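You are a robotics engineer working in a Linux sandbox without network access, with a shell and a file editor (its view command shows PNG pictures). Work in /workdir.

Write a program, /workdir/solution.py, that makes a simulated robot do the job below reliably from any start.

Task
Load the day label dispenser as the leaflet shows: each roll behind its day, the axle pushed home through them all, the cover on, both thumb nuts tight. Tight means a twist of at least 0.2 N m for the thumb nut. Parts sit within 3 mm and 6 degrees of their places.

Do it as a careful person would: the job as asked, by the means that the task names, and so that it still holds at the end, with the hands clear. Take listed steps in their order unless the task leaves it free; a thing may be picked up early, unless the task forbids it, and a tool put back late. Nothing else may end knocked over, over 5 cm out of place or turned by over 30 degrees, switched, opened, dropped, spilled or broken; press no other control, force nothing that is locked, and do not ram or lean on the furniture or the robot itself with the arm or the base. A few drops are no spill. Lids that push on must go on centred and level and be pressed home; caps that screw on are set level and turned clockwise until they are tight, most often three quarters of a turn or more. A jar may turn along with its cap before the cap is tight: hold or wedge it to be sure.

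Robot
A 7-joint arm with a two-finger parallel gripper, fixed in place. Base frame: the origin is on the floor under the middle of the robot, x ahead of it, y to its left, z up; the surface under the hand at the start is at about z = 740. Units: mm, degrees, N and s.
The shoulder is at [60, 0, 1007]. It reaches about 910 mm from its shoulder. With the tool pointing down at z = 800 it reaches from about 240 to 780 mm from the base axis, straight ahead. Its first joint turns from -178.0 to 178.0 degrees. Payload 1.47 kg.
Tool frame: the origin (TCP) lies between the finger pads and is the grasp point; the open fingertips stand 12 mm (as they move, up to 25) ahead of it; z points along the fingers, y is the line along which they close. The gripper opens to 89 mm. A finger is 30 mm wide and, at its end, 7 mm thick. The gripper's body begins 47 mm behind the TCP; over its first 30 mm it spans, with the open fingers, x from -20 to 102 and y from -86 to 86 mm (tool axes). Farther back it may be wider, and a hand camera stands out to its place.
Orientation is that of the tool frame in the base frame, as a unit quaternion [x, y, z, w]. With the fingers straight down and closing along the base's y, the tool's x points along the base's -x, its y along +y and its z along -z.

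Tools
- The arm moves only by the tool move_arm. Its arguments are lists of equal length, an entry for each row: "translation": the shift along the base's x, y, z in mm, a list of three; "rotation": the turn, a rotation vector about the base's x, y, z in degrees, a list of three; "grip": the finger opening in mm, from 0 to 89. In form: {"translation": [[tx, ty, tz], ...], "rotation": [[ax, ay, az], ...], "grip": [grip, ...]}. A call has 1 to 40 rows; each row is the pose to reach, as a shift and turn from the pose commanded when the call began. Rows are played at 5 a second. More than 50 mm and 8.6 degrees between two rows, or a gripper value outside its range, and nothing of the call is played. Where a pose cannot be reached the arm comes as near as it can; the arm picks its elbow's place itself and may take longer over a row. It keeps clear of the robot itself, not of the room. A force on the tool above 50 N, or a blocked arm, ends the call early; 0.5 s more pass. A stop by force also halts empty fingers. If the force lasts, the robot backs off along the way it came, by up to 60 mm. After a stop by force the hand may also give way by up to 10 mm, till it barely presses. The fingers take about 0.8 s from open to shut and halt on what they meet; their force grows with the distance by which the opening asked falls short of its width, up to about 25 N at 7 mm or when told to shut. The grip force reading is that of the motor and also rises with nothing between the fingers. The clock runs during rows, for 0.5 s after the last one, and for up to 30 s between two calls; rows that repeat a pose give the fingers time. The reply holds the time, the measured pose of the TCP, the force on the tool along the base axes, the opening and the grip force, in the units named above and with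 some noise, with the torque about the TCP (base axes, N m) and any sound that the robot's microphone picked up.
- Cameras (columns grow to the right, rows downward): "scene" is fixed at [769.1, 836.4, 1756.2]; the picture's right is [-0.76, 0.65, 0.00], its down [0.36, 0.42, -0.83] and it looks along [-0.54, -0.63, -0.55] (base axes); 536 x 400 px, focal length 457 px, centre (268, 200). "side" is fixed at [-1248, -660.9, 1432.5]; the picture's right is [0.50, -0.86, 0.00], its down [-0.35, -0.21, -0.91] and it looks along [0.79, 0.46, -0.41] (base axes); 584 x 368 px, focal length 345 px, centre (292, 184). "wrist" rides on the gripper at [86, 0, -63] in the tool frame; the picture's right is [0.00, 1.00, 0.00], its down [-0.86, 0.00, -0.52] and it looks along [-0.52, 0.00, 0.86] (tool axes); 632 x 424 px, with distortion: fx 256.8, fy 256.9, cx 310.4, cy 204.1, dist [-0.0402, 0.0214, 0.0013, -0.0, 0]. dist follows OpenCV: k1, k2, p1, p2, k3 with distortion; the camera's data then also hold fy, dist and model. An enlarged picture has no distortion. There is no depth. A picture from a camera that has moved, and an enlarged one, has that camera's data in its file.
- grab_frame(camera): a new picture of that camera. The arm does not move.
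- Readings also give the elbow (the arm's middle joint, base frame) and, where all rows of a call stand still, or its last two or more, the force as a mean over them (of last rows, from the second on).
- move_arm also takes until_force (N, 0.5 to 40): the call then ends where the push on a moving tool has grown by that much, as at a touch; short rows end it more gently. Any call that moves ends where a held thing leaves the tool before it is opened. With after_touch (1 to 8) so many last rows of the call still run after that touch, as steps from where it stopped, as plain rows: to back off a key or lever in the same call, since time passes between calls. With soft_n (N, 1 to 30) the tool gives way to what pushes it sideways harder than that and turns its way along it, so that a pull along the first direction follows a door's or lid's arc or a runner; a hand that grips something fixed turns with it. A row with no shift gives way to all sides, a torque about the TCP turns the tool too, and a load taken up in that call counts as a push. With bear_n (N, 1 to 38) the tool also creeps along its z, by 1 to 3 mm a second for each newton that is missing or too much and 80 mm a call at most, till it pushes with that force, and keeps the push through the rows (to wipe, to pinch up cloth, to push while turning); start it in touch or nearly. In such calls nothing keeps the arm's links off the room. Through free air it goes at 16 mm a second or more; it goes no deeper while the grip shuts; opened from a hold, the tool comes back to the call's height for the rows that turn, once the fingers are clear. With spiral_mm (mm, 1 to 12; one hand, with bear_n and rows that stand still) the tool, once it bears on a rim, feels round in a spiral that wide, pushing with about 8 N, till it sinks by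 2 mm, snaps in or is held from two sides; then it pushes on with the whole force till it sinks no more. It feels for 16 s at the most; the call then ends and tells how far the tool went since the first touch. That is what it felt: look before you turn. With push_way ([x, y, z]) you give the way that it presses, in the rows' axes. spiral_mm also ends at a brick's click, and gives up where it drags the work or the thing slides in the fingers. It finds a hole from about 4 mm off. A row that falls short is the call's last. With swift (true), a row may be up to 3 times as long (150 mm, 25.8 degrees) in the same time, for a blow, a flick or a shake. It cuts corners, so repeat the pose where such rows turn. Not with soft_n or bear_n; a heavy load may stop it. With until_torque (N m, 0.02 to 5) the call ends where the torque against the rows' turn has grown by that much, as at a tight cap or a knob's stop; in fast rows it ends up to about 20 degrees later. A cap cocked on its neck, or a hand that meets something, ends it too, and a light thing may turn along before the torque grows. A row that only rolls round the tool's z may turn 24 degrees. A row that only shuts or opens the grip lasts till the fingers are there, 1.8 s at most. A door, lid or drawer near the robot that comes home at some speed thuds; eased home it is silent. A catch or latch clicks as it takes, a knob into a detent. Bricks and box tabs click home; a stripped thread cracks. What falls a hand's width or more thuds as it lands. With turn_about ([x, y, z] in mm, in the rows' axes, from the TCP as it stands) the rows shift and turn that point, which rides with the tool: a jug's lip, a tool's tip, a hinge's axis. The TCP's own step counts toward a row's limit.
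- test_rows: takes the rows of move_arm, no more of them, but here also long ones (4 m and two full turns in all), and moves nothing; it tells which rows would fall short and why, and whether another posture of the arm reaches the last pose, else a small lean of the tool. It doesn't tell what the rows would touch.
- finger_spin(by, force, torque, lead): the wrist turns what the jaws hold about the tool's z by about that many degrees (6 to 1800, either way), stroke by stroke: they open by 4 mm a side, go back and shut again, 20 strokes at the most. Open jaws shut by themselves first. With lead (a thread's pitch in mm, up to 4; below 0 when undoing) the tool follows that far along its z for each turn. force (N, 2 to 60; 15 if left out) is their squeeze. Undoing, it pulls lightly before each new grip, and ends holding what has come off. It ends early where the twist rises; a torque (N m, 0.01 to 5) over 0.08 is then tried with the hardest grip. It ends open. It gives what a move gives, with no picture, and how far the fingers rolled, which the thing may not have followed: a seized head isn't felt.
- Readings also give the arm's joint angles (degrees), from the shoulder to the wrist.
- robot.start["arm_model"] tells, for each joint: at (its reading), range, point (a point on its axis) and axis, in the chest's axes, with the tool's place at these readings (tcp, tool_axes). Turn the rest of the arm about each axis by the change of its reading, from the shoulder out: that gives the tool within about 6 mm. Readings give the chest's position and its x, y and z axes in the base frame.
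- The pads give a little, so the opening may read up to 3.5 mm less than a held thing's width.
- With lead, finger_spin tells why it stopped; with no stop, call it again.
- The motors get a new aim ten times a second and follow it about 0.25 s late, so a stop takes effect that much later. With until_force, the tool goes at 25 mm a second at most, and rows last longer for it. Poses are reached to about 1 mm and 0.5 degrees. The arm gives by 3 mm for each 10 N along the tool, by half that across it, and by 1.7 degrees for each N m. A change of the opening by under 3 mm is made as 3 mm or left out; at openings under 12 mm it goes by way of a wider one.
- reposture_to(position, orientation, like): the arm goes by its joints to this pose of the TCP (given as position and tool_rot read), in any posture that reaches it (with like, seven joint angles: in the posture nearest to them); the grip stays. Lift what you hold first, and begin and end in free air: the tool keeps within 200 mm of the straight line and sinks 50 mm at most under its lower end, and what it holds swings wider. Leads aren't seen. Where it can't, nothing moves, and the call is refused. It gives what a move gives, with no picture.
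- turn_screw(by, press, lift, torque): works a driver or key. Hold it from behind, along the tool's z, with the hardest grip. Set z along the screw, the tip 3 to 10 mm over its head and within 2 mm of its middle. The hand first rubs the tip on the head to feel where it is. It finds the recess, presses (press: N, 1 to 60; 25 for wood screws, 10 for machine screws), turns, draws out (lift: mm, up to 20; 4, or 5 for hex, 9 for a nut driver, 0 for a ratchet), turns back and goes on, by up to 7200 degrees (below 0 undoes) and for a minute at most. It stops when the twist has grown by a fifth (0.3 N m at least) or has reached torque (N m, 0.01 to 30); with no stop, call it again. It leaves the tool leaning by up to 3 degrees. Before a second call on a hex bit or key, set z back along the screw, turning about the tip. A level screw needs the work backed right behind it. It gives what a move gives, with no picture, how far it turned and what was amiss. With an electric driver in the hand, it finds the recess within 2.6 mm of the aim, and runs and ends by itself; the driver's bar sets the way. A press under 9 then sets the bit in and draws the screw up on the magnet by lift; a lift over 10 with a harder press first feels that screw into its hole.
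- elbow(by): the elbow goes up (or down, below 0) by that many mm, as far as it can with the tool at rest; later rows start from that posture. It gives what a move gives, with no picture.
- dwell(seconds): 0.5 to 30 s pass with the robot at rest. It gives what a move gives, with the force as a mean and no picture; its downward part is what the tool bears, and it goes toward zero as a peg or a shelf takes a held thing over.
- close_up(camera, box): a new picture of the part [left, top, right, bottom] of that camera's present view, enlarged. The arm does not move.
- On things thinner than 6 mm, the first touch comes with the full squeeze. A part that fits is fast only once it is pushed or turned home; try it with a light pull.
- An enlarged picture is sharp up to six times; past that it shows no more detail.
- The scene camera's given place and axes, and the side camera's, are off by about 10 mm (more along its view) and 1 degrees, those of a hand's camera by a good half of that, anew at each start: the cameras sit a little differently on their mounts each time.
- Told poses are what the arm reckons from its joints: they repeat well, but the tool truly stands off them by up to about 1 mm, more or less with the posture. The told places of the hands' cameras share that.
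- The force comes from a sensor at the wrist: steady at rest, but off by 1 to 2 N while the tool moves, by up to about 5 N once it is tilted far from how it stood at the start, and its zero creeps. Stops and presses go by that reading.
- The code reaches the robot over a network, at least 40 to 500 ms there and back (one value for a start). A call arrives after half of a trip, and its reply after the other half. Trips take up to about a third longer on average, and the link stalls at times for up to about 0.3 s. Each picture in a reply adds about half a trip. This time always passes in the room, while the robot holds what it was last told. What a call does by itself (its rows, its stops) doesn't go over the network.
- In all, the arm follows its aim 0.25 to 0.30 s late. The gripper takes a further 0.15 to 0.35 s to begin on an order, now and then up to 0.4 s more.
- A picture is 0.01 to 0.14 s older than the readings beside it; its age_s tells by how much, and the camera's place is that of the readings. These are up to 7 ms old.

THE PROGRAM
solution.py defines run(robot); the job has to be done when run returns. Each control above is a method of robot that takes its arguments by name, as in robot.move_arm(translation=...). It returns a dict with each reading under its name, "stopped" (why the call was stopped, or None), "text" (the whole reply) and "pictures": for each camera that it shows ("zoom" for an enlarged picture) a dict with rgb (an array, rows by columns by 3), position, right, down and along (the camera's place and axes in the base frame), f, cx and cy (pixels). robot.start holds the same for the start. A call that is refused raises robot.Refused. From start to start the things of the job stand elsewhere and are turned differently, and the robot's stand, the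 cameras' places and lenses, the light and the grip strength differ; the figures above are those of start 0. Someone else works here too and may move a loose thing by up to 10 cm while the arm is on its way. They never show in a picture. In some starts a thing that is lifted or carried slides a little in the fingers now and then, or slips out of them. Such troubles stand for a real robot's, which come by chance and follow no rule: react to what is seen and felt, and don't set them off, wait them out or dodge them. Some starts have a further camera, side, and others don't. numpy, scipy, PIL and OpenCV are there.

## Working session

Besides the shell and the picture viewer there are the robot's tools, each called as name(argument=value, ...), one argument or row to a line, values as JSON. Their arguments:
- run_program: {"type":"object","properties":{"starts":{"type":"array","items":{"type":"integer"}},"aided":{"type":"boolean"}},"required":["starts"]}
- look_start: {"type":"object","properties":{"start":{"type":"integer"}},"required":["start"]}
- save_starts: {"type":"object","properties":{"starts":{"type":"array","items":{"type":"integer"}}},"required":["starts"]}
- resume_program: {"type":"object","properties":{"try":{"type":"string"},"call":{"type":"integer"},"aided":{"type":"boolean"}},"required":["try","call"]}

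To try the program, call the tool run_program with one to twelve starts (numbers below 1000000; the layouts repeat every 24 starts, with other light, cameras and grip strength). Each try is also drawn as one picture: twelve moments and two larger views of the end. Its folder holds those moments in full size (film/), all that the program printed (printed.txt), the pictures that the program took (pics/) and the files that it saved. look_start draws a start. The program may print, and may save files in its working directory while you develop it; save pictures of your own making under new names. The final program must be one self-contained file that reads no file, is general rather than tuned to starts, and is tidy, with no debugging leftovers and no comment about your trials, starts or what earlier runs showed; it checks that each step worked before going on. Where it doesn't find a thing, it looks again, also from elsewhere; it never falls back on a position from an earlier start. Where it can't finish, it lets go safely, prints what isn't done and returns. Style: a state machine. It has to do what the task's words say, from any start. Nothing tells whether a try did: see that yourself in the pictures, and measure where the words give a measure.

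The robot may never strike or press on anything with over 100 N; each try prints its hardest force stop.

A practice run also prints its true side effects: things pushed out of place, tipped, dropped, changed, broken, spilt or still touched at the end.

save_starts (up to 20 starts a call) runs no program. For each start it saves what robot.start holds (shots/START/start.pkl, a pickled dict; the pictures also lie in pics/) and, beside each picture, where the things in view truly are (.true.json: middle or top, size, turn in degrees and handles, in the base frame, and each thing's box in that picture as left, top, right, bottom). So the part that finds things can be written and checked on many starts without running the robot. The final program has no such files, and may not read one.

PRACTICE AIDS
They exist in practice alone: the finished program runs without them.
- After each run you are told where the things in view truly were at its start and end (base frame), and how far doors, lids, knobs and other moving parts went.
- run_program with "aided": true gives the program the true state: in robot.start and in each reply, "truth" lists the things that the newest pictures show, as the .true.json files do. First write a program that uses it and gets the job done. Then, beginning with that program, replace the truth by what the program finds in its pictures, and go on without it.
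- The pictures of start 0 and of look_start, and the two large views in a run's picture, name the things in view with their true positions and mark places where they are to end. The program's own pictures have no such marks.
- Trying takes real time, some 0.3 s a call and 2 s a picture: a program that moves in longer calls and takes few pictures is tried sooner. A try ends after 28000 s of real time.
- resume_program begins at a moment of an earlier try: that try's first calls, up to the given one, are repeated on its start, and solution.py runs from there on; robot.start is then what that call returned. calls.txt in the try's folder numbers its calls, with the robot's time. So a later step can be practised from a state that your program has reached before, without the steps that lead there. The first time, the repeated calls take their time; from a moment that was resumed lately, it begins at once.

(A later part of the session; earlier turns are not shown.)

```bash
cd /workdir && cat > lg.sh <<'E'
#!/bin/bash
# lg.sh 022_1 [pattern]
r=$(ls -d runs/${1/_/_start}); grep -E "${2:-MEASURE|TROUBLE|twists|frame}" $r/log.txt | cut -c1-${3:-190}
E
chmod +x lg.sh; ./lg.sh 022_1
```

```text
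frame [ 1.26 -0.53 -0.17] 0.13400248458344777
  MEASURE w0025 blue roll q 0.99 [-319.2   35.3   30.1] moved [0.8 0.5 0.1] [ 0.  -0.2 -0.1] h -0.1 z 0.2 err [ 0.  -1.  -0.1] true yaw -90.1 tilt 90
  MEASURE w0026 yellow roll q 1.00 [-235.1  -50.7   30.1] moved [ 0.2 -0.   0.1] [ 0.   0.2 -0.2] h -0.2 z -0.2 err [ 0.3 -0.8 -0.1] true yaw -90.1 tilt 90
  MEASURE w0027 red roll q 1.00 [-375.2   35.3   30. ] moved [ 0.5 -0.2  0. ] [ 0.   0.1 -0. ] h -0.0 z -0.1 err [-0.  -1.1 -0.2] true yaw -90.1 tilt 90
  MEASURE w0028 brown roll q 0.99 [-207.    35.2   29.9] moved [ 0.2  0.1 -0.1] [ 0.  -0.2  0. ] h 0.0 z 0.2 err [ 0.2 -0.8 -0.3] true yaw -90.1 tilt 90
  MEASURE w0029 green roll q 0.94 [-347.3  -50.8   30. ] moved [ 0.4 -0.5 -0. ] [ 0.   0.1 -0. ] h -0.0 z -0.1 err [ 0.1 -1.1 -0.2] true yaw -90.1 tilt 90
  MEASURE w0030 orange roll q 1.00 [-263.    35.2   30. ] moved [ 0.1 -0.   0. ] [-0.   0.2  0.1] h 0.1 z -0.2 err [ 0.2 -1.  -0.1] true yaw -90.1 tilt 90
  MEASURE w0031 black roll q 0.90 [-291.   -50.9   30. ] moved [-0.2 -1.2 -0. ] [-0.  0.  0.] h 0.0 z -0.0 err [ 0.4 -1.1 -0.2] true yaw -90.1 tilt 90
  MEASURE w0032 axle q 0.52 [-75.2 182.8   8.2] moved [ 1.8 -0.6  0. ] [ 0.  -0.  -0.2] h 112.3 z -1.3 err [-5.3 -1.9  0.1] true yaw -68.1 tilt 1
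  MEASURE w0033 cover q 0.43 [111.5 -78.6  14.5] moved [ 0.2 -0.5 -0.5] [ 0.3 -0.7  0.1] h 12.1 z 0.7 err [31.   7.  -0.6] true yaw -169.1 tilt 0
  MEASURE w0034 MON nut q 0.74 [-207.6  225.2    8. ] moved [ 0.7 -0.4 -0. ] [ 0.  0. -0.] h -73.9 z 90.0 err [ 0.1 -0.8 -0.2] true yaw 174.9 tilt 0
  MEASURE w0035 SUN nut q 0.94 [-240.5  132.9    8. ] moved [ 1.1  0.  -0. ] [ 0. -0.  0.] h -122.4 z 90.0 err [ 0.4 -0.2 -0.2] true yaw -162.1 tilt 0
  MEASURE w0039 axle q 0.57 [-67.5 182.2   8.2] moved [-0.2  2.  -0. ] [-0.   0.   0.2] h 111.2 z -1.3 err [ 2.3 -2.5  0. ] true yaw -68.1 tilt 1
  MEASURE w0040 cover q 0.47 [ 64.  -89.2  14.5] moved [-2.   0.2 -0.5] [0.5 1.2 0.7] h 10.7 z -1.1 err [-16.6  -3.6  -0.6] true yaw -169.1 tilt 0
  MEASURE w0043 axle q 0.88 [-71.6 183.7   8.2] moved [ 0.1 -2.7 -0.1] [ 0. -0. -0.] h 113.0 z -1.3 err [-1.8 -1.  -0. ] true yaw -68.1 tilt 1
  MEASURE w0044 cover q 0.99 [ 81.7 -85.7  14.3] moved [ 1.1 -0.4 -0.7] [ 0.   0.6 -0.7] h 11.3 z -0.6 err [ 1.2 -0.  -0.8] true yaw -169.1 tilt 0
  MEASURE w0047 blue roll q 0.92 [-318.6   34.4   30.1] moved [ 0.5 -0.9  0. ] [ 0.   0.1 -0.2] h -0.3 z 0.1 err [ 0.5 -1.9 -0.1] true yaw -90.1 tilt 90
  MEASURE w0047 blue roll q 0.92 [-318.7   34.4   30. ] moved [ 0. -0.  0.] [ 0.  0. -0.] h -0.3 z 0.1 err [ 0.5 -1.9 -0.2] true yaw -90.1 tilt 90
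  MEASURE w0053 blue roll q 0.66 [ 93.4   0.3 129.2] moved [-0.2 -0.1 -1.1] [0. 0. 0.] h -0.2 z 0.3 err [ 0.7 -0.   0. ] true yaw -87.1 tilt 90
  MEASURE w0053 blue roll q 0.85 [ 91.8   0.2 128.4] moved [-1.8 -0.2 -1.9] [-0.  -3.9  0. ] h -0.2 z 4.2 err [-0.9 -0.1 -0.8] true yaw -87.1 tilt 90
  MEASURE w0059 blue roll q 0.82 [93.5  1.  45.9] moved [ 0.5  1.  -0.1] [ 0.  -0.1  0. ] h 0.0 z 0.1 err [ 1.7 -1.3 -0.3] true yaw -90.1 tilt 90
  MEASURE w0062 yellow roll q 0.99 [-234.   -51.6   30.8] moved [ 1.  -0.9  0.7] [0.  0.1 0.1] h -0.0 z -0.3 err [ 1.3 -1.7  0.6] true yaw -90.1 tilt 90
  MEASURE w0062 yellow roll q 0.99 [-234.4  -51.6   30.1] moved [0. 0. 0.] [ 0. -0.  0.] h -0.0 z -0.3 err [ 0.9 -1.7 -0.1] true yaw -90.1 tilt 90
  MEASURE w0068 yellow roll q 0.77 [ 61.   -0.  129.8] moved [-1.  -0.2  0.5] [-0. -0.  0.] h -0.1 z 0.3 err [ 0.3 -0.4 -0.3] true yaw -86.1 tilt 90
  MEASURE w0068 yellow roll q 0.71 [ 59.3   0.1 129.3] moved [-2.7 -0.1 -0. ] [-0.  -5.4  0. ] h -0.1 z 5.8 err [-1.5 -0.3 -0.8] true yaw -86.1 tilt 90
  MEASURE w0074 yellow roll q 0.98 [62.6  0.7 46. ] moved [0.6 0.7 0. ] [ 0. -0. -0.] h -0.0 z 0.0 err [ 1.9 -1.7 -0.2] true yaw -90.1 tilt 90
  MEASURE w0078 red roll q 0.98 [-374.3   34.7   30. ] moved [ 0.9 -0.6 -0. ] [-0.   0.1 -0.2] h -0.2 z -0.2 err [ 0.8 -1.7 -0.2] true yaw -90.1 tilt 90
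  MEASURE w0078 red roll q 0.98 [-374.3   34.7   30.1] moved [ 0. -0. -0.] [0. 0. 0.] h -0.2 z -0.3 err [ 0.9 -1.7 -0.1] true yaw -90.1 tilt 90
  MEASURE w0084 red roll q 0.92 [ 31.3  -0.8 129.1] moved [ 0.1 -0.2 -0.7] [ 0. -0.  0.] h 0.3 z 0.1 err [ 1.6 -1.2 -0.1] true yaw -85.1 tilt 90
  MEASURE w0090 red roll q 1.00 [31.6  0.9 46. ] moved [ 0.6  0.9 -0. ] [ 0.  -0.1  0.1] h 0.1 z 0.1 err [ 1.9 -1.5 -0.2] true yaw -90.1 tilt 90
  MEASURE w0093 brown roll q 0.97 [-207.1   34.3   29.2] moved [-0.1 -1.  -0.7] [ 0.   0.1 -0. ] h 0.0 z 0.1 err [ 0.1 -1.7 -1. ] true yaw -90.1 tilt 90
  MEASURE w0093 brown roll q 0.96 [-206.7   34.3   30. ] moved [-0.1  0.  -0. ] [-0.  0.  0.] h 0.0 z 0.1 err [ 0.5 -1.7 -0.1] true yaw -90.1 tilt 90
  MEASURE w0099 brown roll q 0.81 [  0.6   0.1 128.6] moved [-0.1 -0.1 -1.2] [ 0. -0.  0.] h 0.3 z 0.0 err [-0.1 -0.4 -0.6] true yaw -90.1 tilt 90
  MEASURE w0099 brown roll q 0.66 [ -0.4   0.1 128. ] moved [-1.1 -0.1 -1.7] [ 0.  -2.3  0. ] h 0.3 z 2.3 err [-1.1 -0.4 -1.1] true yaw -90.1 tilt 90
  MEASURE w0105 brown roll q 0.89 [ 1.   1.  45.8] moved [ 1.   1.  -0.2] [ 0.  -0.1  0.1] h 0.1 z 0.1 err [ 1.3 -1.6 -0.3] true yaw -90.1 tilt 90
  MEASURE w0108 green roll q 0.96 [-347.   -51.4   29.5] moved [ 0.2 -0.6 -0.4] [ 0.   0.1 -0. ] h -0.0 z -0.3 err [ 0.4 -1.7 -0.7] true yaw -90.1 tilt 90
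  MEASURE w0108 green roll q 0.96 [-346.7  -51.3   30.1] moved [-0.  0. -0.] [0. 0. 0.] h -0.0 z -0.3 err [ 0.7 -1.7 -0.1] true yaw -90.1 tilt 90
  MEASURE w0114 green roll q 0.79 [-31.1  -0.3 129.5] moved [-0.6 -0.1 -0.7] [ 0. -0.  0.] h 0.2 z 0.1 err [ 1.2 -0.9 -0.7] true yaw -85.1 tilt 90
  MEASURE w0114 green roll q 0.85 [-32.5  -0.3 128.5] moved [-2.1 -0.1 -1.6] [ 0.  -3.6  0. ] h 0.2 z 3.7 err [-0.3 -0.9 -1.6] true yaw -85.1 tilt 90
  MEASURE w0120 green roll q 0.86 [-30.2   1.1  45.9] moved [ 0.8  1.1 -0.1] [ 0. -0. -0.] h -0.0 z 0.0 err [ 1.1 -1.5 -0.2] true yaw -90.1 tilt 90
  MEASURE w0123 orange roll q 1.00 [-262.4   34.5   30.2] moved [ 0.6 -0.7  0.2] [-0.   0.1 -0.3] h -0.2 z -0.3 err [ 0.8 -1.7  0. ] true yaw -90.1 tilt 90
  MEASURE w0123 orange roll q 1.00 [-262.5   34.5   30.1] moved [0. 0. 0.] [-0.  0. -0.] h -0.2 z -0.3 err [ 0.7 -1.7 -0.1] true yaw -90.1 tilt 90
  MEASURE w0129 orange roll q 0.70 [-62.5   0.1 129.1] moved [-0.9 -0.2 -0.2] [ 0. -0.  0.] h 0.3 z 0.0 err [ 0.8 -0.6 -0. ] true yaw -86.1 tilt 90
  MEASURE w0129 orange roll q 0.77 [-63.9   0.1 128.7] moved [-2.3 -0.1 -0.7] [ 0.  -4.2  0. ] h 0.3 z 4.2 err [-0.6 -0.5 -0.5] true yaw -86.1 tilt 90
  MEASURE w0136 orange roll q 1.00 [-61.1   1.2  46. ] moved [ 0.9  1.2 -0. ] [ 0.  0. -0.] h -0.0 z -0.0 err [ 1.1 -1.5 -0.2] true yaw -90.1 tilt 90
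  MEASURE w0139 black roll q 0.98 [-291.8  -51.5   28.3] moved [-0.8 -0.6 -1.7] [-0.   0.2 -0.1] h -0.1 z -0.2 err [-0.4 -1.7 -1.8] true yaw -90.1 tilt 90
  MEASURE w0139 black roll q 0.98 [-291.   -51.4   30. ] moved [-0.2  0.1 -0. ] [ 0.   0.1 -0. ] h -0.2 z -0.3 err [ 0.4 -1.6 -0.1] true yaw -90.1 tilt 90
  MEASURE w0145 black roll q 0.92 [-92.9  -0.4 129.2] moved [-0.1 -0.3 -0.6] [-0. -0.  0.] h -0.1 z 0.3 err [ 0.4 -1.1 -0. ] true yaw -90.1 tilt 90
  MEASURE w0151 black roll q 0.36 [-92.3   1.   46. ] moved [ 0.7  1.  -0. ] [ 0.  -0.   1.2] h 1.2 z 0.0 err [ 0.9 -1.8 -0.2] true yaw -90.1 tilt 90
TROUBLE fit_roll black roll the black roll is not seen in its place
```

```bash
cd /workdir && ls && cat mk.sh && wc -l src/* && cat src/a_base.py
```

```text
__pycache__
body.py
lg.sh
lib0.py
mk.sh
pics
runs
shots
solution.py
src
start0
tmp
#!/bin/bash
cd /workdir/src; cat a_base.py b_view.py c_room.py d_*.py e_*.py 2>/dev/null > ../solution.py
for f in "$@"; do cat $f.py >> ../solution.py; done
python3 -m py_compile ../solution.py
  294 src/a_base.py
  230 src/b_view.py
   62 src/c_room.py
  224 src/d_parts.py
  118 src/d_spot.py
   95 src/dev.py
  100 src/e_grips.py
  531 src/e_job.py
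    6 src/h.py
   37 src/m.py
   21 src/x1.py
   59 src/x2.py
   40 src/x3.py
   19 src/x4.py
   45 src/x5.py
    8 src/x6.py
 1889 total
"""Loads the day label dispenser: seven rolls, the axle, the cover and two thumb nuts.

The day strip on the dispenser gives the dispenser's frame and calibrates the
hand camera.  That frame has its origin on the table under the middle of the
axle, u along the axle toward MON, v toward the day strip and z up.  A state
machine then looks for each part, fits it, and checks it before going on.
Units: mm, degrees, N.
"""
import cv2
import numpy as np
from scipy.optimize import least_squares
from scipy.spatial.transform import Rotation

# The arm and its hand.
SHOULDER = np.array([60.0, 0.0, 1007.0])
ARM_SPAN = 641.0            # shoulder to wrist centre, with the elbow still a little bent
WRIST_BACK, WRIST_SIDE = 247.0, 76.0
LENS = np.array([86.0, 0.0, -63.0])
LENS_ALONG = np.array([-0.517, 0.0, 0.856])
TABLE_NOMINAL = 740.0
OPEN = 89.0

# The dispenser, in its own frame.
DAYS = ('blue', 'yellow', 'red', 'brown', 'green', 'orange', 'black')
BAY_U = 93.0 - 31.0 * np.arange(7)
BASE_TOP = 20.0
LABEL_V, LABEL_Z, LABEL_HALF = 43.8, 20.4, (13.5, 9.7)
WALL_IN, WALL_OUT, WALL_HALF, WALL_TOP = 110.0, 123.5, 30.0, 77.5
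BORE_Z = 46.0
STUD_U, STUD_TOP = 117.0, 95.5
TRAY_TOP = 4.0

# The loose parts.
ROLL_R, ROLL_HALF, CORE_R = 26.0, 12.5, 12.5
AXLE_HALF, ROD_R, KNOB_R, KNOB_LENGTH = 131.0, 5.0, 11.0, 20.0
AXLE_DIP = 0.023             # the slope of the axle as it lies on its knob and its tip
COVER_HALF = np.array([130.0, 28.0, 3.0])
NUT_R, NUT_HALF = 13.5, 8.0

EX, EY, EZ = np.eye(3)


def unit(v):
    return v / np.linalg.norm(v, axis=-1, keepdims=True)


def wrap(angle):
    return (angle + 180.0) % 360.0 - 180.0


def turn(vector):
    """The matrix of a rotation vector in degrees."""
    return Rotation.from_rotvec(vector, degrees=True).as_matrix()


def turn_between(start, end):
    """The rotation vector, in degrees, that takes one orientation to another."""
    return Rotation.from_matrix(end @ start.T).as_rotvec(degrees=True)


def level(heading):
    """The horizontal unit vector with this heading."""
    return np.array([np.cos(np.radians(heading)), np.sin(np.radians(heading)), 0.0])


def heading_of(v):
    return float(np.degrees(np.arctan2(v[1], v[0])))


def attitude(heading, lean=0.0, side=0.0):
    """A tool orientation: fingers down with the camera toward `heading`, then the
    fingers swung toward that heading by `lean` and to the left of it by `side`."""
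    x = level(heading)
    y = np.cross(-EZ, x)
    return turn(lean * y) @ turn(side * x) @ np.column_stack([x, y, -EZ])


def split(R):
    """An orientation as the heading of the upright tool and the tilt that follows."""
    axis = np.cross(-EZ, R[:, 2])
    size = np.linalg.norm(axis)
    tilt = axis / max(size, 1e-9) * np.degrees(np.arctan2(size, -R[2, 2]))
    return heading_of((turn(-tilt) @ R)[:, 0]), tilt


def azimuth(p):
    return heading_of(p - SHOULDER)


def from_shoulder(p, R):
    """The way from the shoulder to the TCP in tool axes; poses may be stacked."""
    return np.moveaxis(np.einsum('...i,...ij->...j', p - SHOULDER, R), -1, 0)


def stretch(p, R):
    """How far the wrist centre is from the shoulder at this tool pose."""
    x, y, z = from_shoulder(p, R)
    return np.hypot(z - WRIST_BACK, np.hypot(x, y) - WRIST_SIDE)


def wrist_roll(p, R):
    """Roughly the last joint's angle: zero with the camera facing away from the shoulder."""
    x, y, _ = from_shoulder(p, R)
    return np.degrees(np.arctan2(y, x))


def in_reach(p, R, margin=0.0):
    x, y, _ = from_shoulder(p, R)
    span = stretch(p, R)
    return (span > 300.0) & (span < ARM_SPAN - margin) & (np.abs(wrist_roll(p, R)) < 155.0) & (np.hypot(x, y) > 170.0)


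def lean_into_reach(p, R):
    """The orientation, tipped away from the shoulder as far as the reach demands."""
    axis = np.cross(level(azimuth(p)), EZ)
    for angle in np.arange(0.0, 70.0, 1.0):
        tipped = turn(angle * axis) @ R
        if stretch(p, tipped) <= ARM_SPAN:
            return tipped
    return R


def tip_ahead(opening):
    """How far the fingertips stand ahead of the TCP: they swing on 55 mm links."""
    return float(np.sqrt(55.0 ** 2 - (opening / 2.0 - 9.0) ** 2) - 29.9)


class Frame:
    """A rigid placement: `out` takes its coordinates to the parent's, `into` back."""

    def __init__(self, origin, axes):
        self.origin, self.axes = np.asarray(origin, float), np.asarray(axes, float)

    def out(self, points):
        return np.asarray(points, float) @ self.axes.T + self.origin

    def into(self, points):
        return (np.asarray(points, float) - self.origin) @ self.axes

    def carry(self, inner):
        return Frame(self.out(inner.origin), self.axes @ inner.axes)

    def holding(self, other):
        return Frame(self.into(other.origin), self.axes.T @ other.axes)

    def inverse(self):
        return Frame(self.into(np.zeros(3)), self.axes.T)

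    def moved(self, by):
        return Frame(self.origin + by, self.axes)

    def backed(self, distance):
        return self.moved(-distance * self.axes[:, 2])

    def spun(self, vector):
        """Turned about its own origin, by a rotation vector in its own axes."""
        return Frame(self.origin, self.axes @ turn(vector))

    @property
    def heading(self):
        return heading_of(self.axes[:, 0])


WORLD = Frame(np.zeros(3), np.eye(3))


def flat_frame(origin, heading):
    return Frame(origin, turn(heading * EZ))


def axis_frame(origin, axis):
    """The frame with this first axis whose second axis is level."""
    x = unit(np.asarray(axis, float))
    y = unit(np.cross(EZ, x)) if abs(x[2]) < 0.999 else unit(EY - x * x[1])
    return Frame(origin, np.column_stack([x, y, np.cross(x, y)]))


class Trouble(Exception):
    """A step did not work out; the state machine decides what follows."""


class Hand:
    """The arm and gripper, driven by absolute poses."""

    def __init__(self, robot):
        self.robot = robot
        self.grip = OPEN
        self.note(robot.start)
        self.aim_p, self.aim_R = self.p, self.R

    def note(self, reply):
        self.reply = reply
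        self.p = np.array(reply['position'], float)
        self.R = Rotation.from_quat(reply['tool_rot']).as_matrix()
        self.width = float(reply['grip_width'])
        self.force = np.array(reply.get('mean force', reply['force']), float)
        self.moment = np.array(reply['moment'], float)

    def resync(self, reply):
        """Takes over a reply after which the arm's aim is no longer the last row."""
        self.note(reply)
        self.aim_p, self.aim_R = self.p, self.R

    @property
    def frame(self):
        return Frame(self.p, self.R)

    def play(self, poses, grip=None, **options):
        """Runs through the poses; tells whether it got to the last without a stop."""
        if grip is not None:
            self.grip = float(np.clip(grip, 0.0, OPEN))
        for first in range(0, len(poses), 40):
            part = poses[first:first + 40]
            reply = self.robot.move_arm(
                translation=[(p - self.aim_p).tolist() for p, _ in part],
                rotation=[turn_between(self.aim_R, R).tolist() for _, R in part],
                grip=[self.grip] * len(part), **options)
            if reply['stopped'] or 'out of reach' in reply['text']:
                start_p, start_R = self.aim_p, self.aim_R
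                way, spin = part[-1][0] - start_p, turn_between(start_R, part[-1][1])
                self.resync(reply)
                if "row's line" in (reply['stopped'] or '') and way @ way > 0.01:
                    share = (self.p - start_p) @ way / (way @ way)
                    self.aim_p, self.aim_R = start_p + share * way, turn(share * spin) @ start_R
                return False
            self.note(reply)
            self.aim_p, self.aim_R = part[-1]
        return True

    def line(self, p=None, R=None, step=30.0, rest=0, **options):
        """Goes straight to a pose, by `step` mm a row, and stays for `rest` rows."""
        p = self.aim_p if p is None else np.asarray(p, float)
        R = self.aim_R if R is None else R
        shift, spin = p - self.aim_p, turn_between(self.aim_R, R)
        n = int(np.ceil(max(np.linalg.norm(shift) / step, np.linalg.norm(spin) / min(7.0, step), 1)))
        parts = [(i + 1) / n for i in range(n)] + [1.0] * rest
        return self.play([(self.aim_p + k * shift, turn(k * spin) @ self.aim_R) for k in parts], **options)

    def shift(self, by, **options):
        return self.line(self.aim_p + by, **options)

    def swing(self, start, end, step):
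        """Poses from one to another around the shoulder, never rolling the wrist over its end."""
        (p0, R0), (p1, R1) = start, end
        (h0, tilt0), (h1, tilt1) = split(R0), split(R1)
        a0, da = azimuth(p0), wrap(azimuth(p1) - azimuth(p0))
        roll0, roll1 = wrap(h0 - a0), wrap(h1 - a0 - da)
        r0, r1 = (np.linalg.norm((p - SHOULDER)[:2]) for p in (p0, p1))
        length = np.linalg.norm([r1 - r0, np.radians(da) * max(r0, r1), p1[2] - p0[2]])
        angle = abs(roll1 - roll0 + da) + np.linalg.norm(tilt1 - tilt0)
        n = int(np.ceil(max(length / step, angle / 6.0, 1)))
        poses = []
        for k in np.arange(1, n) / n:
            p = SHOULDER + (r0 + k * (r1 - r0)) * level(a0 + k * da)
            p[2] = p0[2] + k * (p1[2] - p0[2])
            R = turn(tilt0 + k * (tilt1 - tilt0)) @ attitude(a0 + k * da + roll0 + k * (roll1 - roll0))
            poses.append((p, lean_into_reach(p, R)))
        return poses + [(p1, R1)]

    def route(self, p, R, height, step=40.0):
        """The way to a pose, no lower than `height` while it goes across: its rise, crossing and descent."""
        ends = [(self.aim_p, self.aim_R), (np.asarray(p, float), R)]
        above = [np.array([q[0], q[1], max(q[2], height)]) for q, _ in ends]
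        stops = [ends[0]] + [(q, lean_into_reach(q, Q)) for q, (_, Q) in zip(above, ends)] + [ends[1]]
        legs = []
        for start, end in zip(stops, stops[1:]):
            poses = [start]
            for q, Q in self.swing(start, end, step):
                q0, Q0 = poses[-1]
                spin = turn_between(Q0, Q)
                n = int(np.ceil(max(np.linalg.norm(spin) / 8.0, np.linalg.norm(q - q0) / 48.0, 1)))
                poses += [(q0 + (q - q0) * k / n, turn(spin * k / n) @ Q0) for k in range(1, n + 1)]
            legs.append(poses[1:])
        return legs

    def travel(self, legs, grip=None):
        if not self.play(sum(legs, []) + legs[-1][-1:] * 2, grip=grip):
            raise Trouble('the arm was stopped on its way: %s' % (self.reply['stopped'] or 'out of reach'))
        self.trim()

    def trim(self):
        """In free air: takes out what has crept in between the aim and the reading."""
        p, R = self.aim_p, self.aim_R
        if np.abs(self.p - p).max() > 1.2 or np.linalg.norm(turn_between(self.R, R)) > 0.45:
            self.aim_p, self.aim_R = self.p, self.R
            self.line(p, R, rest=1)

        self.line(grip=opening, rest=3)

    def feel(self):
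        """The steady force on the tool."""
        self.line(rest=2)
        return self.force
```

```bash
cd /workdir && cat src/b_view.py src/c_room.py
```

```text
class View:
    """An enlarged picture of the hand camera, with the camera's corrected place."""

    def __init__(self, picture, tool, opening, mount, within=WORLD, tint=None):
        self.rgb = picture['rgb']
        self.f = float(picture['f'])
        self.centre = np.array([picture['cx'], picture['cy']], float) - 0.5
        left, _, right = np.linalg.svd(np.column_stack([picture[k] for k in ('right', 'down', 'along')]))
        self.told = within.holding(Frame(picture['position'], left @ right))
        self.tool, self.opening = within.holding(tool), opening
        self.remount(mount)
        self.free = self.clear_of_fingers(1.2 if mount.origin.any() else 7.0)
        smooth = cv2.GaussianBlur(self.rgb.astype(np.float32), (0, 0), 0.8)
        self.white = white_of(smooth, self.free) if tint is None else tint
        self.colour = (smooth / self.white).astype(np.float32)
        self.hue, self.sat, self.val = cv2.split(cv2.cvtColor(self.colour, cv2.COLOR_RGB2HSV))

    def remount(self, mount):
        self.camera = self.told.carry(mount)

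    def project(self, points, camera=None):
        q = (camera or self.camera).into(points)
        return q[..., :2] / np.maximum(q[..., 2:], 1.0) * self.f + self.centre

    def rays(self, pixels):
        q = (np.asarray(pixels, float) - self.centre) / self.f
        return unit(np.concatenate([q, np.ones_like(q[..., :1])], -1) @ self.camera.axes.T)

    def on_level(self, pixels, z):
        """Where the pixels' rays meet the level plane at height z."""
        rays = self.rays(pixels)
        return self.camera.origin + rays * (z - self.camera.origin[2]) / np.minimum(rays[..., 2:], -1e-3)

    def scale_at(self, point):
        """Pixels to the millimetre at a point."""
        return self.f / max(self.camera.into(point)[2], 1.0)

    def outline(self, points):
        """The mask of the convex outline of a set of points."""
        mask = np.zeros(self.rgb.shape[:2], np.uint8)
        pixels = np.clip(self.project(points), -4000, 4000)
        cv2.fillConvexPoly(mask, cv2.convexHull(np.round(pixels * 4).astype(np.int32)), 1, shift=2)
        return mask.astype(bool)

    def clear_of_fingers(self, margin):
        tip, inner = tip_ahead(self.opening), self.opening / 2.0
        blocks = [((-20, 20), (-52, 52), (-75, -47))]
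        for s in (-1, 1):
            blocks.append(((-15, 15), (s * inner, s * (inner + 7)), (tip - 42, tip)))
            blocks.append(((-8, 8), (s * inner, s * (inner + 13)), (tip - 42, tip - 8)))
            blocks.append(((-15, 15), (s * min(inner - 2, 14), s * (inner + 42)), (tip - 80, tip - 56)))
            blocks.append(((-15, 15), (s * (inner - 3), s * (inner + 24)), (tip - 58, tip - 38)))
        free = np.ones(self.rgb.shape[:2], bool)
        for spans in blocks:
            free &= ~self.outline(self.tool.out(corners(*[(min(a) - margin, max(a) + margin) for a in spans])))
        return free

    def sample(self, image, pixels):
        """The image at the pixels (rows by columns by 2); NaN where it does not show the scene."""
        pixels = np.clip(pixels, -10, 5000).astype(np.float32)
        x, y = pixels[..., 0], pixels[..., 1]
        values = cv2.remap(image.astype(np.float32), x, y, cv2.INTER_LINEAR)
        seen = cv2.remap(self.free.astype(np.float32), x, y, cv2.INTER_LINEAR) > 0.99
        values[~seen] = np.nan
        return values

    def hued(self, middle, width):
        return bell(wrap(self.hue - middle), 0.0, width)

    def plan(self, image, frame, us, vs, z):
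        """The image as laid flat on the plane z of a frame; rows follow vs, columns us."""
        u, v = np.meshgrid(us, vs)
        return self.sample(image, self.project(frame.out(np.dstack([u, v, np.full_like(u, z)]))))


def corners(xs, ys, zs):
    return np.array([(x, y, z) for x in xs for y in ys for z in zs], float)


def bell(x, middle, width):
    return np.exp(-0.5 * ((x - middle) / width) ** 2)


def ramp(x, low, high):
    return np.clip((x - low) / (high - low), 0.0, 1.0)


def white_of(rgb, free):
    """The colour of a picture's bright neutral surfaces, which is mostly the table's."""
    top, low = rgb.max(2), rgb.min(2)
    plain = free & (top - low < 0.22 * top) & (top < 253)
    if plain.sum() < 500:
        return np.full(3, 230.0)
    plain &= top >= np.percentile(top[plain], 60)
    return np.median(rgb[plain], axis=0)


HUES = {'blue': (220, 16), 'yellow': (55, 10), 'red': (358, 9), 'green': (135, 18), 'orange': (27, 9)}


def label_maps(view):
    """How much each pixel looks like each of the brightly coloured day labels."""
    return {name: view.hued(*hue) * ramp(view.sat, 0.1, 0.3) for name, hue in HUES.items()}


def find_strip(view, centre, half, headings, res):
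    """Searches around `centre` for the row of day labels: (score, the dispenser's frame)."""
    ground = flat_frame(centre, 0.0)
    steps = np.arange(-half, half + res / 2, res)
    size = max(3, int(14 / res) | 1)
    maps = {}
    for name, image in label_maps(view).items():
        flat = np.nan_to_num(view.plan(image, ground, steps, steps, BASE_TOP))
        maps[name] = np.log(cv2.blur(flat, (size, size)) + 0.03)
    best = (-np.inf, None)
    for heading in headings:
        total = 0.0
        for name, image in maps.items():
            dx, dy, _ = BAY_U[DAYS.index(name)] * level(heading) / res
            total = total + cv2.warpAffine(image, np.array([[1, 0, -dx], [0, 1, -dy]]), image.shape[::-1],
                                           borderValue=np.log(0.03))
        total = cv2.GaussianBlur(total, (0, 0), 2.5 / res)
        row, col = np.unravel_index(total.argmax(), total.shape)
        if total[row, col] > best[0]:
            origin = ground.out([steps[col], steps[row], 0.0]) - LABEL_V * level(heading + 90)
            best = (total[row, col], flat_frame(origin, heading))
    return float(np.exp(best[0] / len(maps))), best[1]


def steps_along(profiles, offsets, span):
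    """For each row of profiles, where it rises most steeply and by how much."""
    slope = np.nan_to_num(profiles[:, 2 * span:] - profiles[:, :-2 * span], nan=-1e3)
    peak = np.clip(slope.argmax(1), 1, slope.shape[1] - 2)
    rows = np.arange(len(slope))
    before, at, after = (slope[rows, peak + k] for k in (-1, 0, 1))
    fine = np.clip(0.5 * (after - before) / np.maximum(2 * at - before - after, 1e-6), -1, 1)
    inside = (at >= before) & (at >= after) & (np.minimum(before, after) > -1e3)
    return offsets[peak + span] + fine * (offsets[1] - offsets[0]), np.where(inside, at, 0.0)


def label_edges(view, frame, reach):
    """Measures the labels' borders: their points and normals, the pixel normals and the pixels found."""
    points, normals = [], []
    for u in BAY_U:
        for s in (-1, 1):
            for k in np.linspace(-0.75, 0.75, 5):
                points += [(u + s * LABEL_HALF[0], LABEL_V + k * LABEL_HALF[1], LABEL_Z),
                           (u + k * LABEL_HALF[0], LABEL_V + s * LABEL_HALF[1], LABEL_Z)]
                normals += [s * EX, s * EY]
    points, normals = np.array(points), np.array(normals)
    offsets = np.arange(-reach - 0.6, reach + 0.65, 0.1)
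    darkest = cv2.GaussianBlur(view.rgb.min(2).astype(np.float32), (0, 0), 0.7)
    profiles = view.sample(darkest, view.project(frame.out(points[:, None] + offsets[:, None] * normals[:, None])))
    found, strength = steps_along(profiles, offsets, 5)
    good = (strength > 18) & np.isfinite(profiles).all(1) & ~behind_walls(frame.into(view.camera.origin), points)
    hits = points + found[:, None] * normals
    pixels = view.project(frame.out(hits))
    tangent = unit(view.project(frame.out(hits + np.cross(EZ, normals))) - pixels)
    across = tangent[:, ::-1] * [1, -1] / view.scale_at(frame.out([0, LABEL_V, BASE_TOP]))
    return points[good], normals[good], across[good], pixels[good]


def behind_walls(eye, points, margin=4.0):
    """Which of the points (dispenser frame) an end wall hides from the eye."""
    k = np.linspace(0.03, 0.6, 40)[:, None, None]
    u, v, z = np.abs(points + k * (eye - points)).transpose(2, 0, 1)
    return ((u > WALL_IN - margin) & (u < WALL_OUT + margin) & (v < WALL_HALF + margin)
            & (z < WALL_TOP + margin)).any(0)


def calibrate(views, guesses):
    """Fits the camera's mount and the dispenser's frame to the label borders in all views."""
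    start = guesses[0]

    def unpack(x):
        return (Frame(x[:3], turn(x[3:6])), flat_frame(start.origin + x[6:9], start.heading + x[9]),
                x[11:].reshape(-1, 3))

    def misfit(x):
        mount, frame, wobble = unpack(x)
        parts = []
        for view, (points, normals, across, pixels), off in zip(views, edges, wobble):
            seen = view.project(frame.out(points + x[10] * normals) + off, view.told.carry(mount))
            parts.append(((seen - pixels) * across).sum(1) / 0.2)
        height = (frame.origin[2] - TABLE_NOMINAL) / 1.0
        return np.concatenate(parts + [x[:3] / 6.0, x[3:6] / 0.8, [height], wobble.ravel() / 0.08])

    x = np.zeros(11 + 3 * len(views))
    for reach in (3.0, 1.5, 1.0):
        edges = [label_edges(view, guess, reach) for view, guess in zip(views, guesses)]
        x = least_squares(misfit, x, loss='soft_l1', x_scale='jac', max_nfev=25).x
        mount, frame, wobble = unpack(x)
        for view in views:
            view.remount(mount)
        guesses = [frame] * len(views)
    count = sum(len(e[0]) for e in edges)
    error = float(np.median(np.abs(misfit(x)[:count]))) * 0.2 if count else np.inf
    return mount, frame, error, count


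class Eye:
    """The hand camera."""

    def __init__(self, robot, hand):
        self.robot, self.hand = robot, hand
        self.mount, self.within, self.tint = WORLD, WORLD, None
        picture = robot.start['pictures']['wrist']
        self.size = np.array(picture['rgb'].shape[1::-1], float)
        self.f, self.centre = picture['f'], np.array([picture['cx'], picture['cy']])
        self.in_tool = hand.frame.holding(View(picture, hand.frame, hand.width, self.mount).told)

    def look(self, points=None):
        """A picture, enlarged to the given points if there are any."""
        low, high = np.zeros(2), self.size
        if points is not None:
            q = self.hand.frame.carry(self.in_tool).carry(self.mount).into(self.within.out(points))
            q = q[:, :2] / np.maximum(q[:, 2:], 1.0)
            pixels = np.clip(q * (1 - 0.02 * np.minimum((q ** 2).sum(1), 1.5))[:, None] * self.f + self.centre, 0, self.size)
            part = np.clip((np.ptp(pixels, axis=0) / self.size).max(), 1 / 6.0, 1.0)
            low = np.clip((pixels.min(0) + pixels.max(0) - part * self.size) / 2, 0, (1 - part) * self.size)
            high = low + part * self.size
        reply = self.robot.close_up(camera='wrist', box=[int(k) for k in (*low, *high)])
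        return View(reply['pictures']['zoom'], self.hand.frame, self.hand.width, self.mount, self.within, self.tint)


def viewpoint(target, distance, R, off_axis=0.0):
    """The TCP that shows the target at this distance, `off_axis` degrees clear of the picture's middle."""
    return target - R @ (LENS + distance * turn(off_axis * EY) @ LENS_ALONG)


def outside(excess):
    """The signed distance to a box, from how far a point lies beyond it along each axis."""
    return np.linalg.norm(np.maximum(excess, 0.0), axis=-1) + np.minimum(excess.max(-1), 0.0)


def block(us, vs, zs):
    low, high = np.array([us, vs, zs], float).T
    return lambda points: outside(np.abs(points - (low + high) / 2) - (high - low) / 2)


def easel(foot):
    """The room behind the dispenser that is left to the leaflet, which leans back from v = foot."""
    def distance(points):
        u, v, z = np.moveaxis(points, -1, 0)
        return np.max([(v - foot) * 0.83 + z * 0.56, z - 275.0, -470.0 - u], axis=0)
    return distance


FIXTURES = [block((-122.5, 122.5), (-36, 56), (0, BASE_TOP)),
            block((-WALL_IN, WALL_IN), (-22.5, 22.5), (0, 36)),
            block((WALL_IN, WALL_OUT), (-WALL_HALF, WALL_HALF), (0, WALL_TOP)),
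            block((-WALL_OUT, -WALL_IN), (-WALL_HALF, WALL_HALF), (0, WALL_TOP)),
            block((STUD_U - 3, STUD_U + 3), (-3, 3), (0, STUD_TOP)),
            block((-STUD_U - 3, -STUD_U + 3), (-3, 3), (0, STUD_TOP)),
            block((-400, -179), (-86, 65), (0, TRAY_TOP)),                       # the rolls' tray
            *[block((-396, -183), (v - 2, v + 2), (0, 14)) for v in (-73, -30, 12, 56)],
            block((-75, 75), (-107, -91), (0, 5)),                              # the cover's rest
            *[block((u - 5, u + 5), (-136, -66), (0, 12)) for u in (-80, 80)],
            block((-75, 75), (93, 109), (0, 5)),                                # the axle's rest
            *[block((u - 6, u + 6), (89, 113), (0, 22)) for u in (-80, 80)],
            lambda points: points[..., 2] + 0.5]


def skin(xs, ys, zs, gap):
    """Points over the surface of a box."""
    spans = [np.linspace(a, b, int(np.ceil(abs(b - a) / gap)) + 1) for a, b in (xs, ys, zs)]
    grid = np.stack(np.meshgrid(*spans, indexing='ij'), -1)
    inner = np.zeros(grid.shape[:3], bool)
    inner[1:-1, 1:-1, 1:-1] = True
    return grid[~inner]


HAND_BODY = np.vstack([skin((-20, 20), (-50, 50), (-77, -47), 8), skin((-30, 30), (-52, 52), (-110, -77), 12),
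                       skin((-52, 42), (-45, 45), (-150, -90), 14), skin((-45, 45), (-58, 45), (-290, -150), 22),
                       skin((70, 104), (-16, 16), (-84, -48), 8), skin((35, 80), (-8, 8), (-120, -78), 12)])


def hand_points(opening):
    """Points over the gripper and wrist, in the tool frame."""
    tip, inner = tip_ahead(opening), opening / 2.0
    finger = [skin((-15, 15), (inner, inner + 7), (tip - 42, tip), 4)]
    for up, out in ((8, 12), (18, 14), (30, 18), (42, 23), (54, 28), (62, 37), (70, 45), (85, 42)):
        finger.append(skin((-8, 8), (inner + 7, inner + out), (tip - up, tip - up), 6))
    finger = np.vstack(finger)
    return np.vstack([finger, finger * [1, -1, 1], HAND_BODY])


def clearance(points, obstacles):
    """How far points of the dispenser frame stay from the obstacles."""
    return min(float(distance(points).min()) for distance in obstacles)
```

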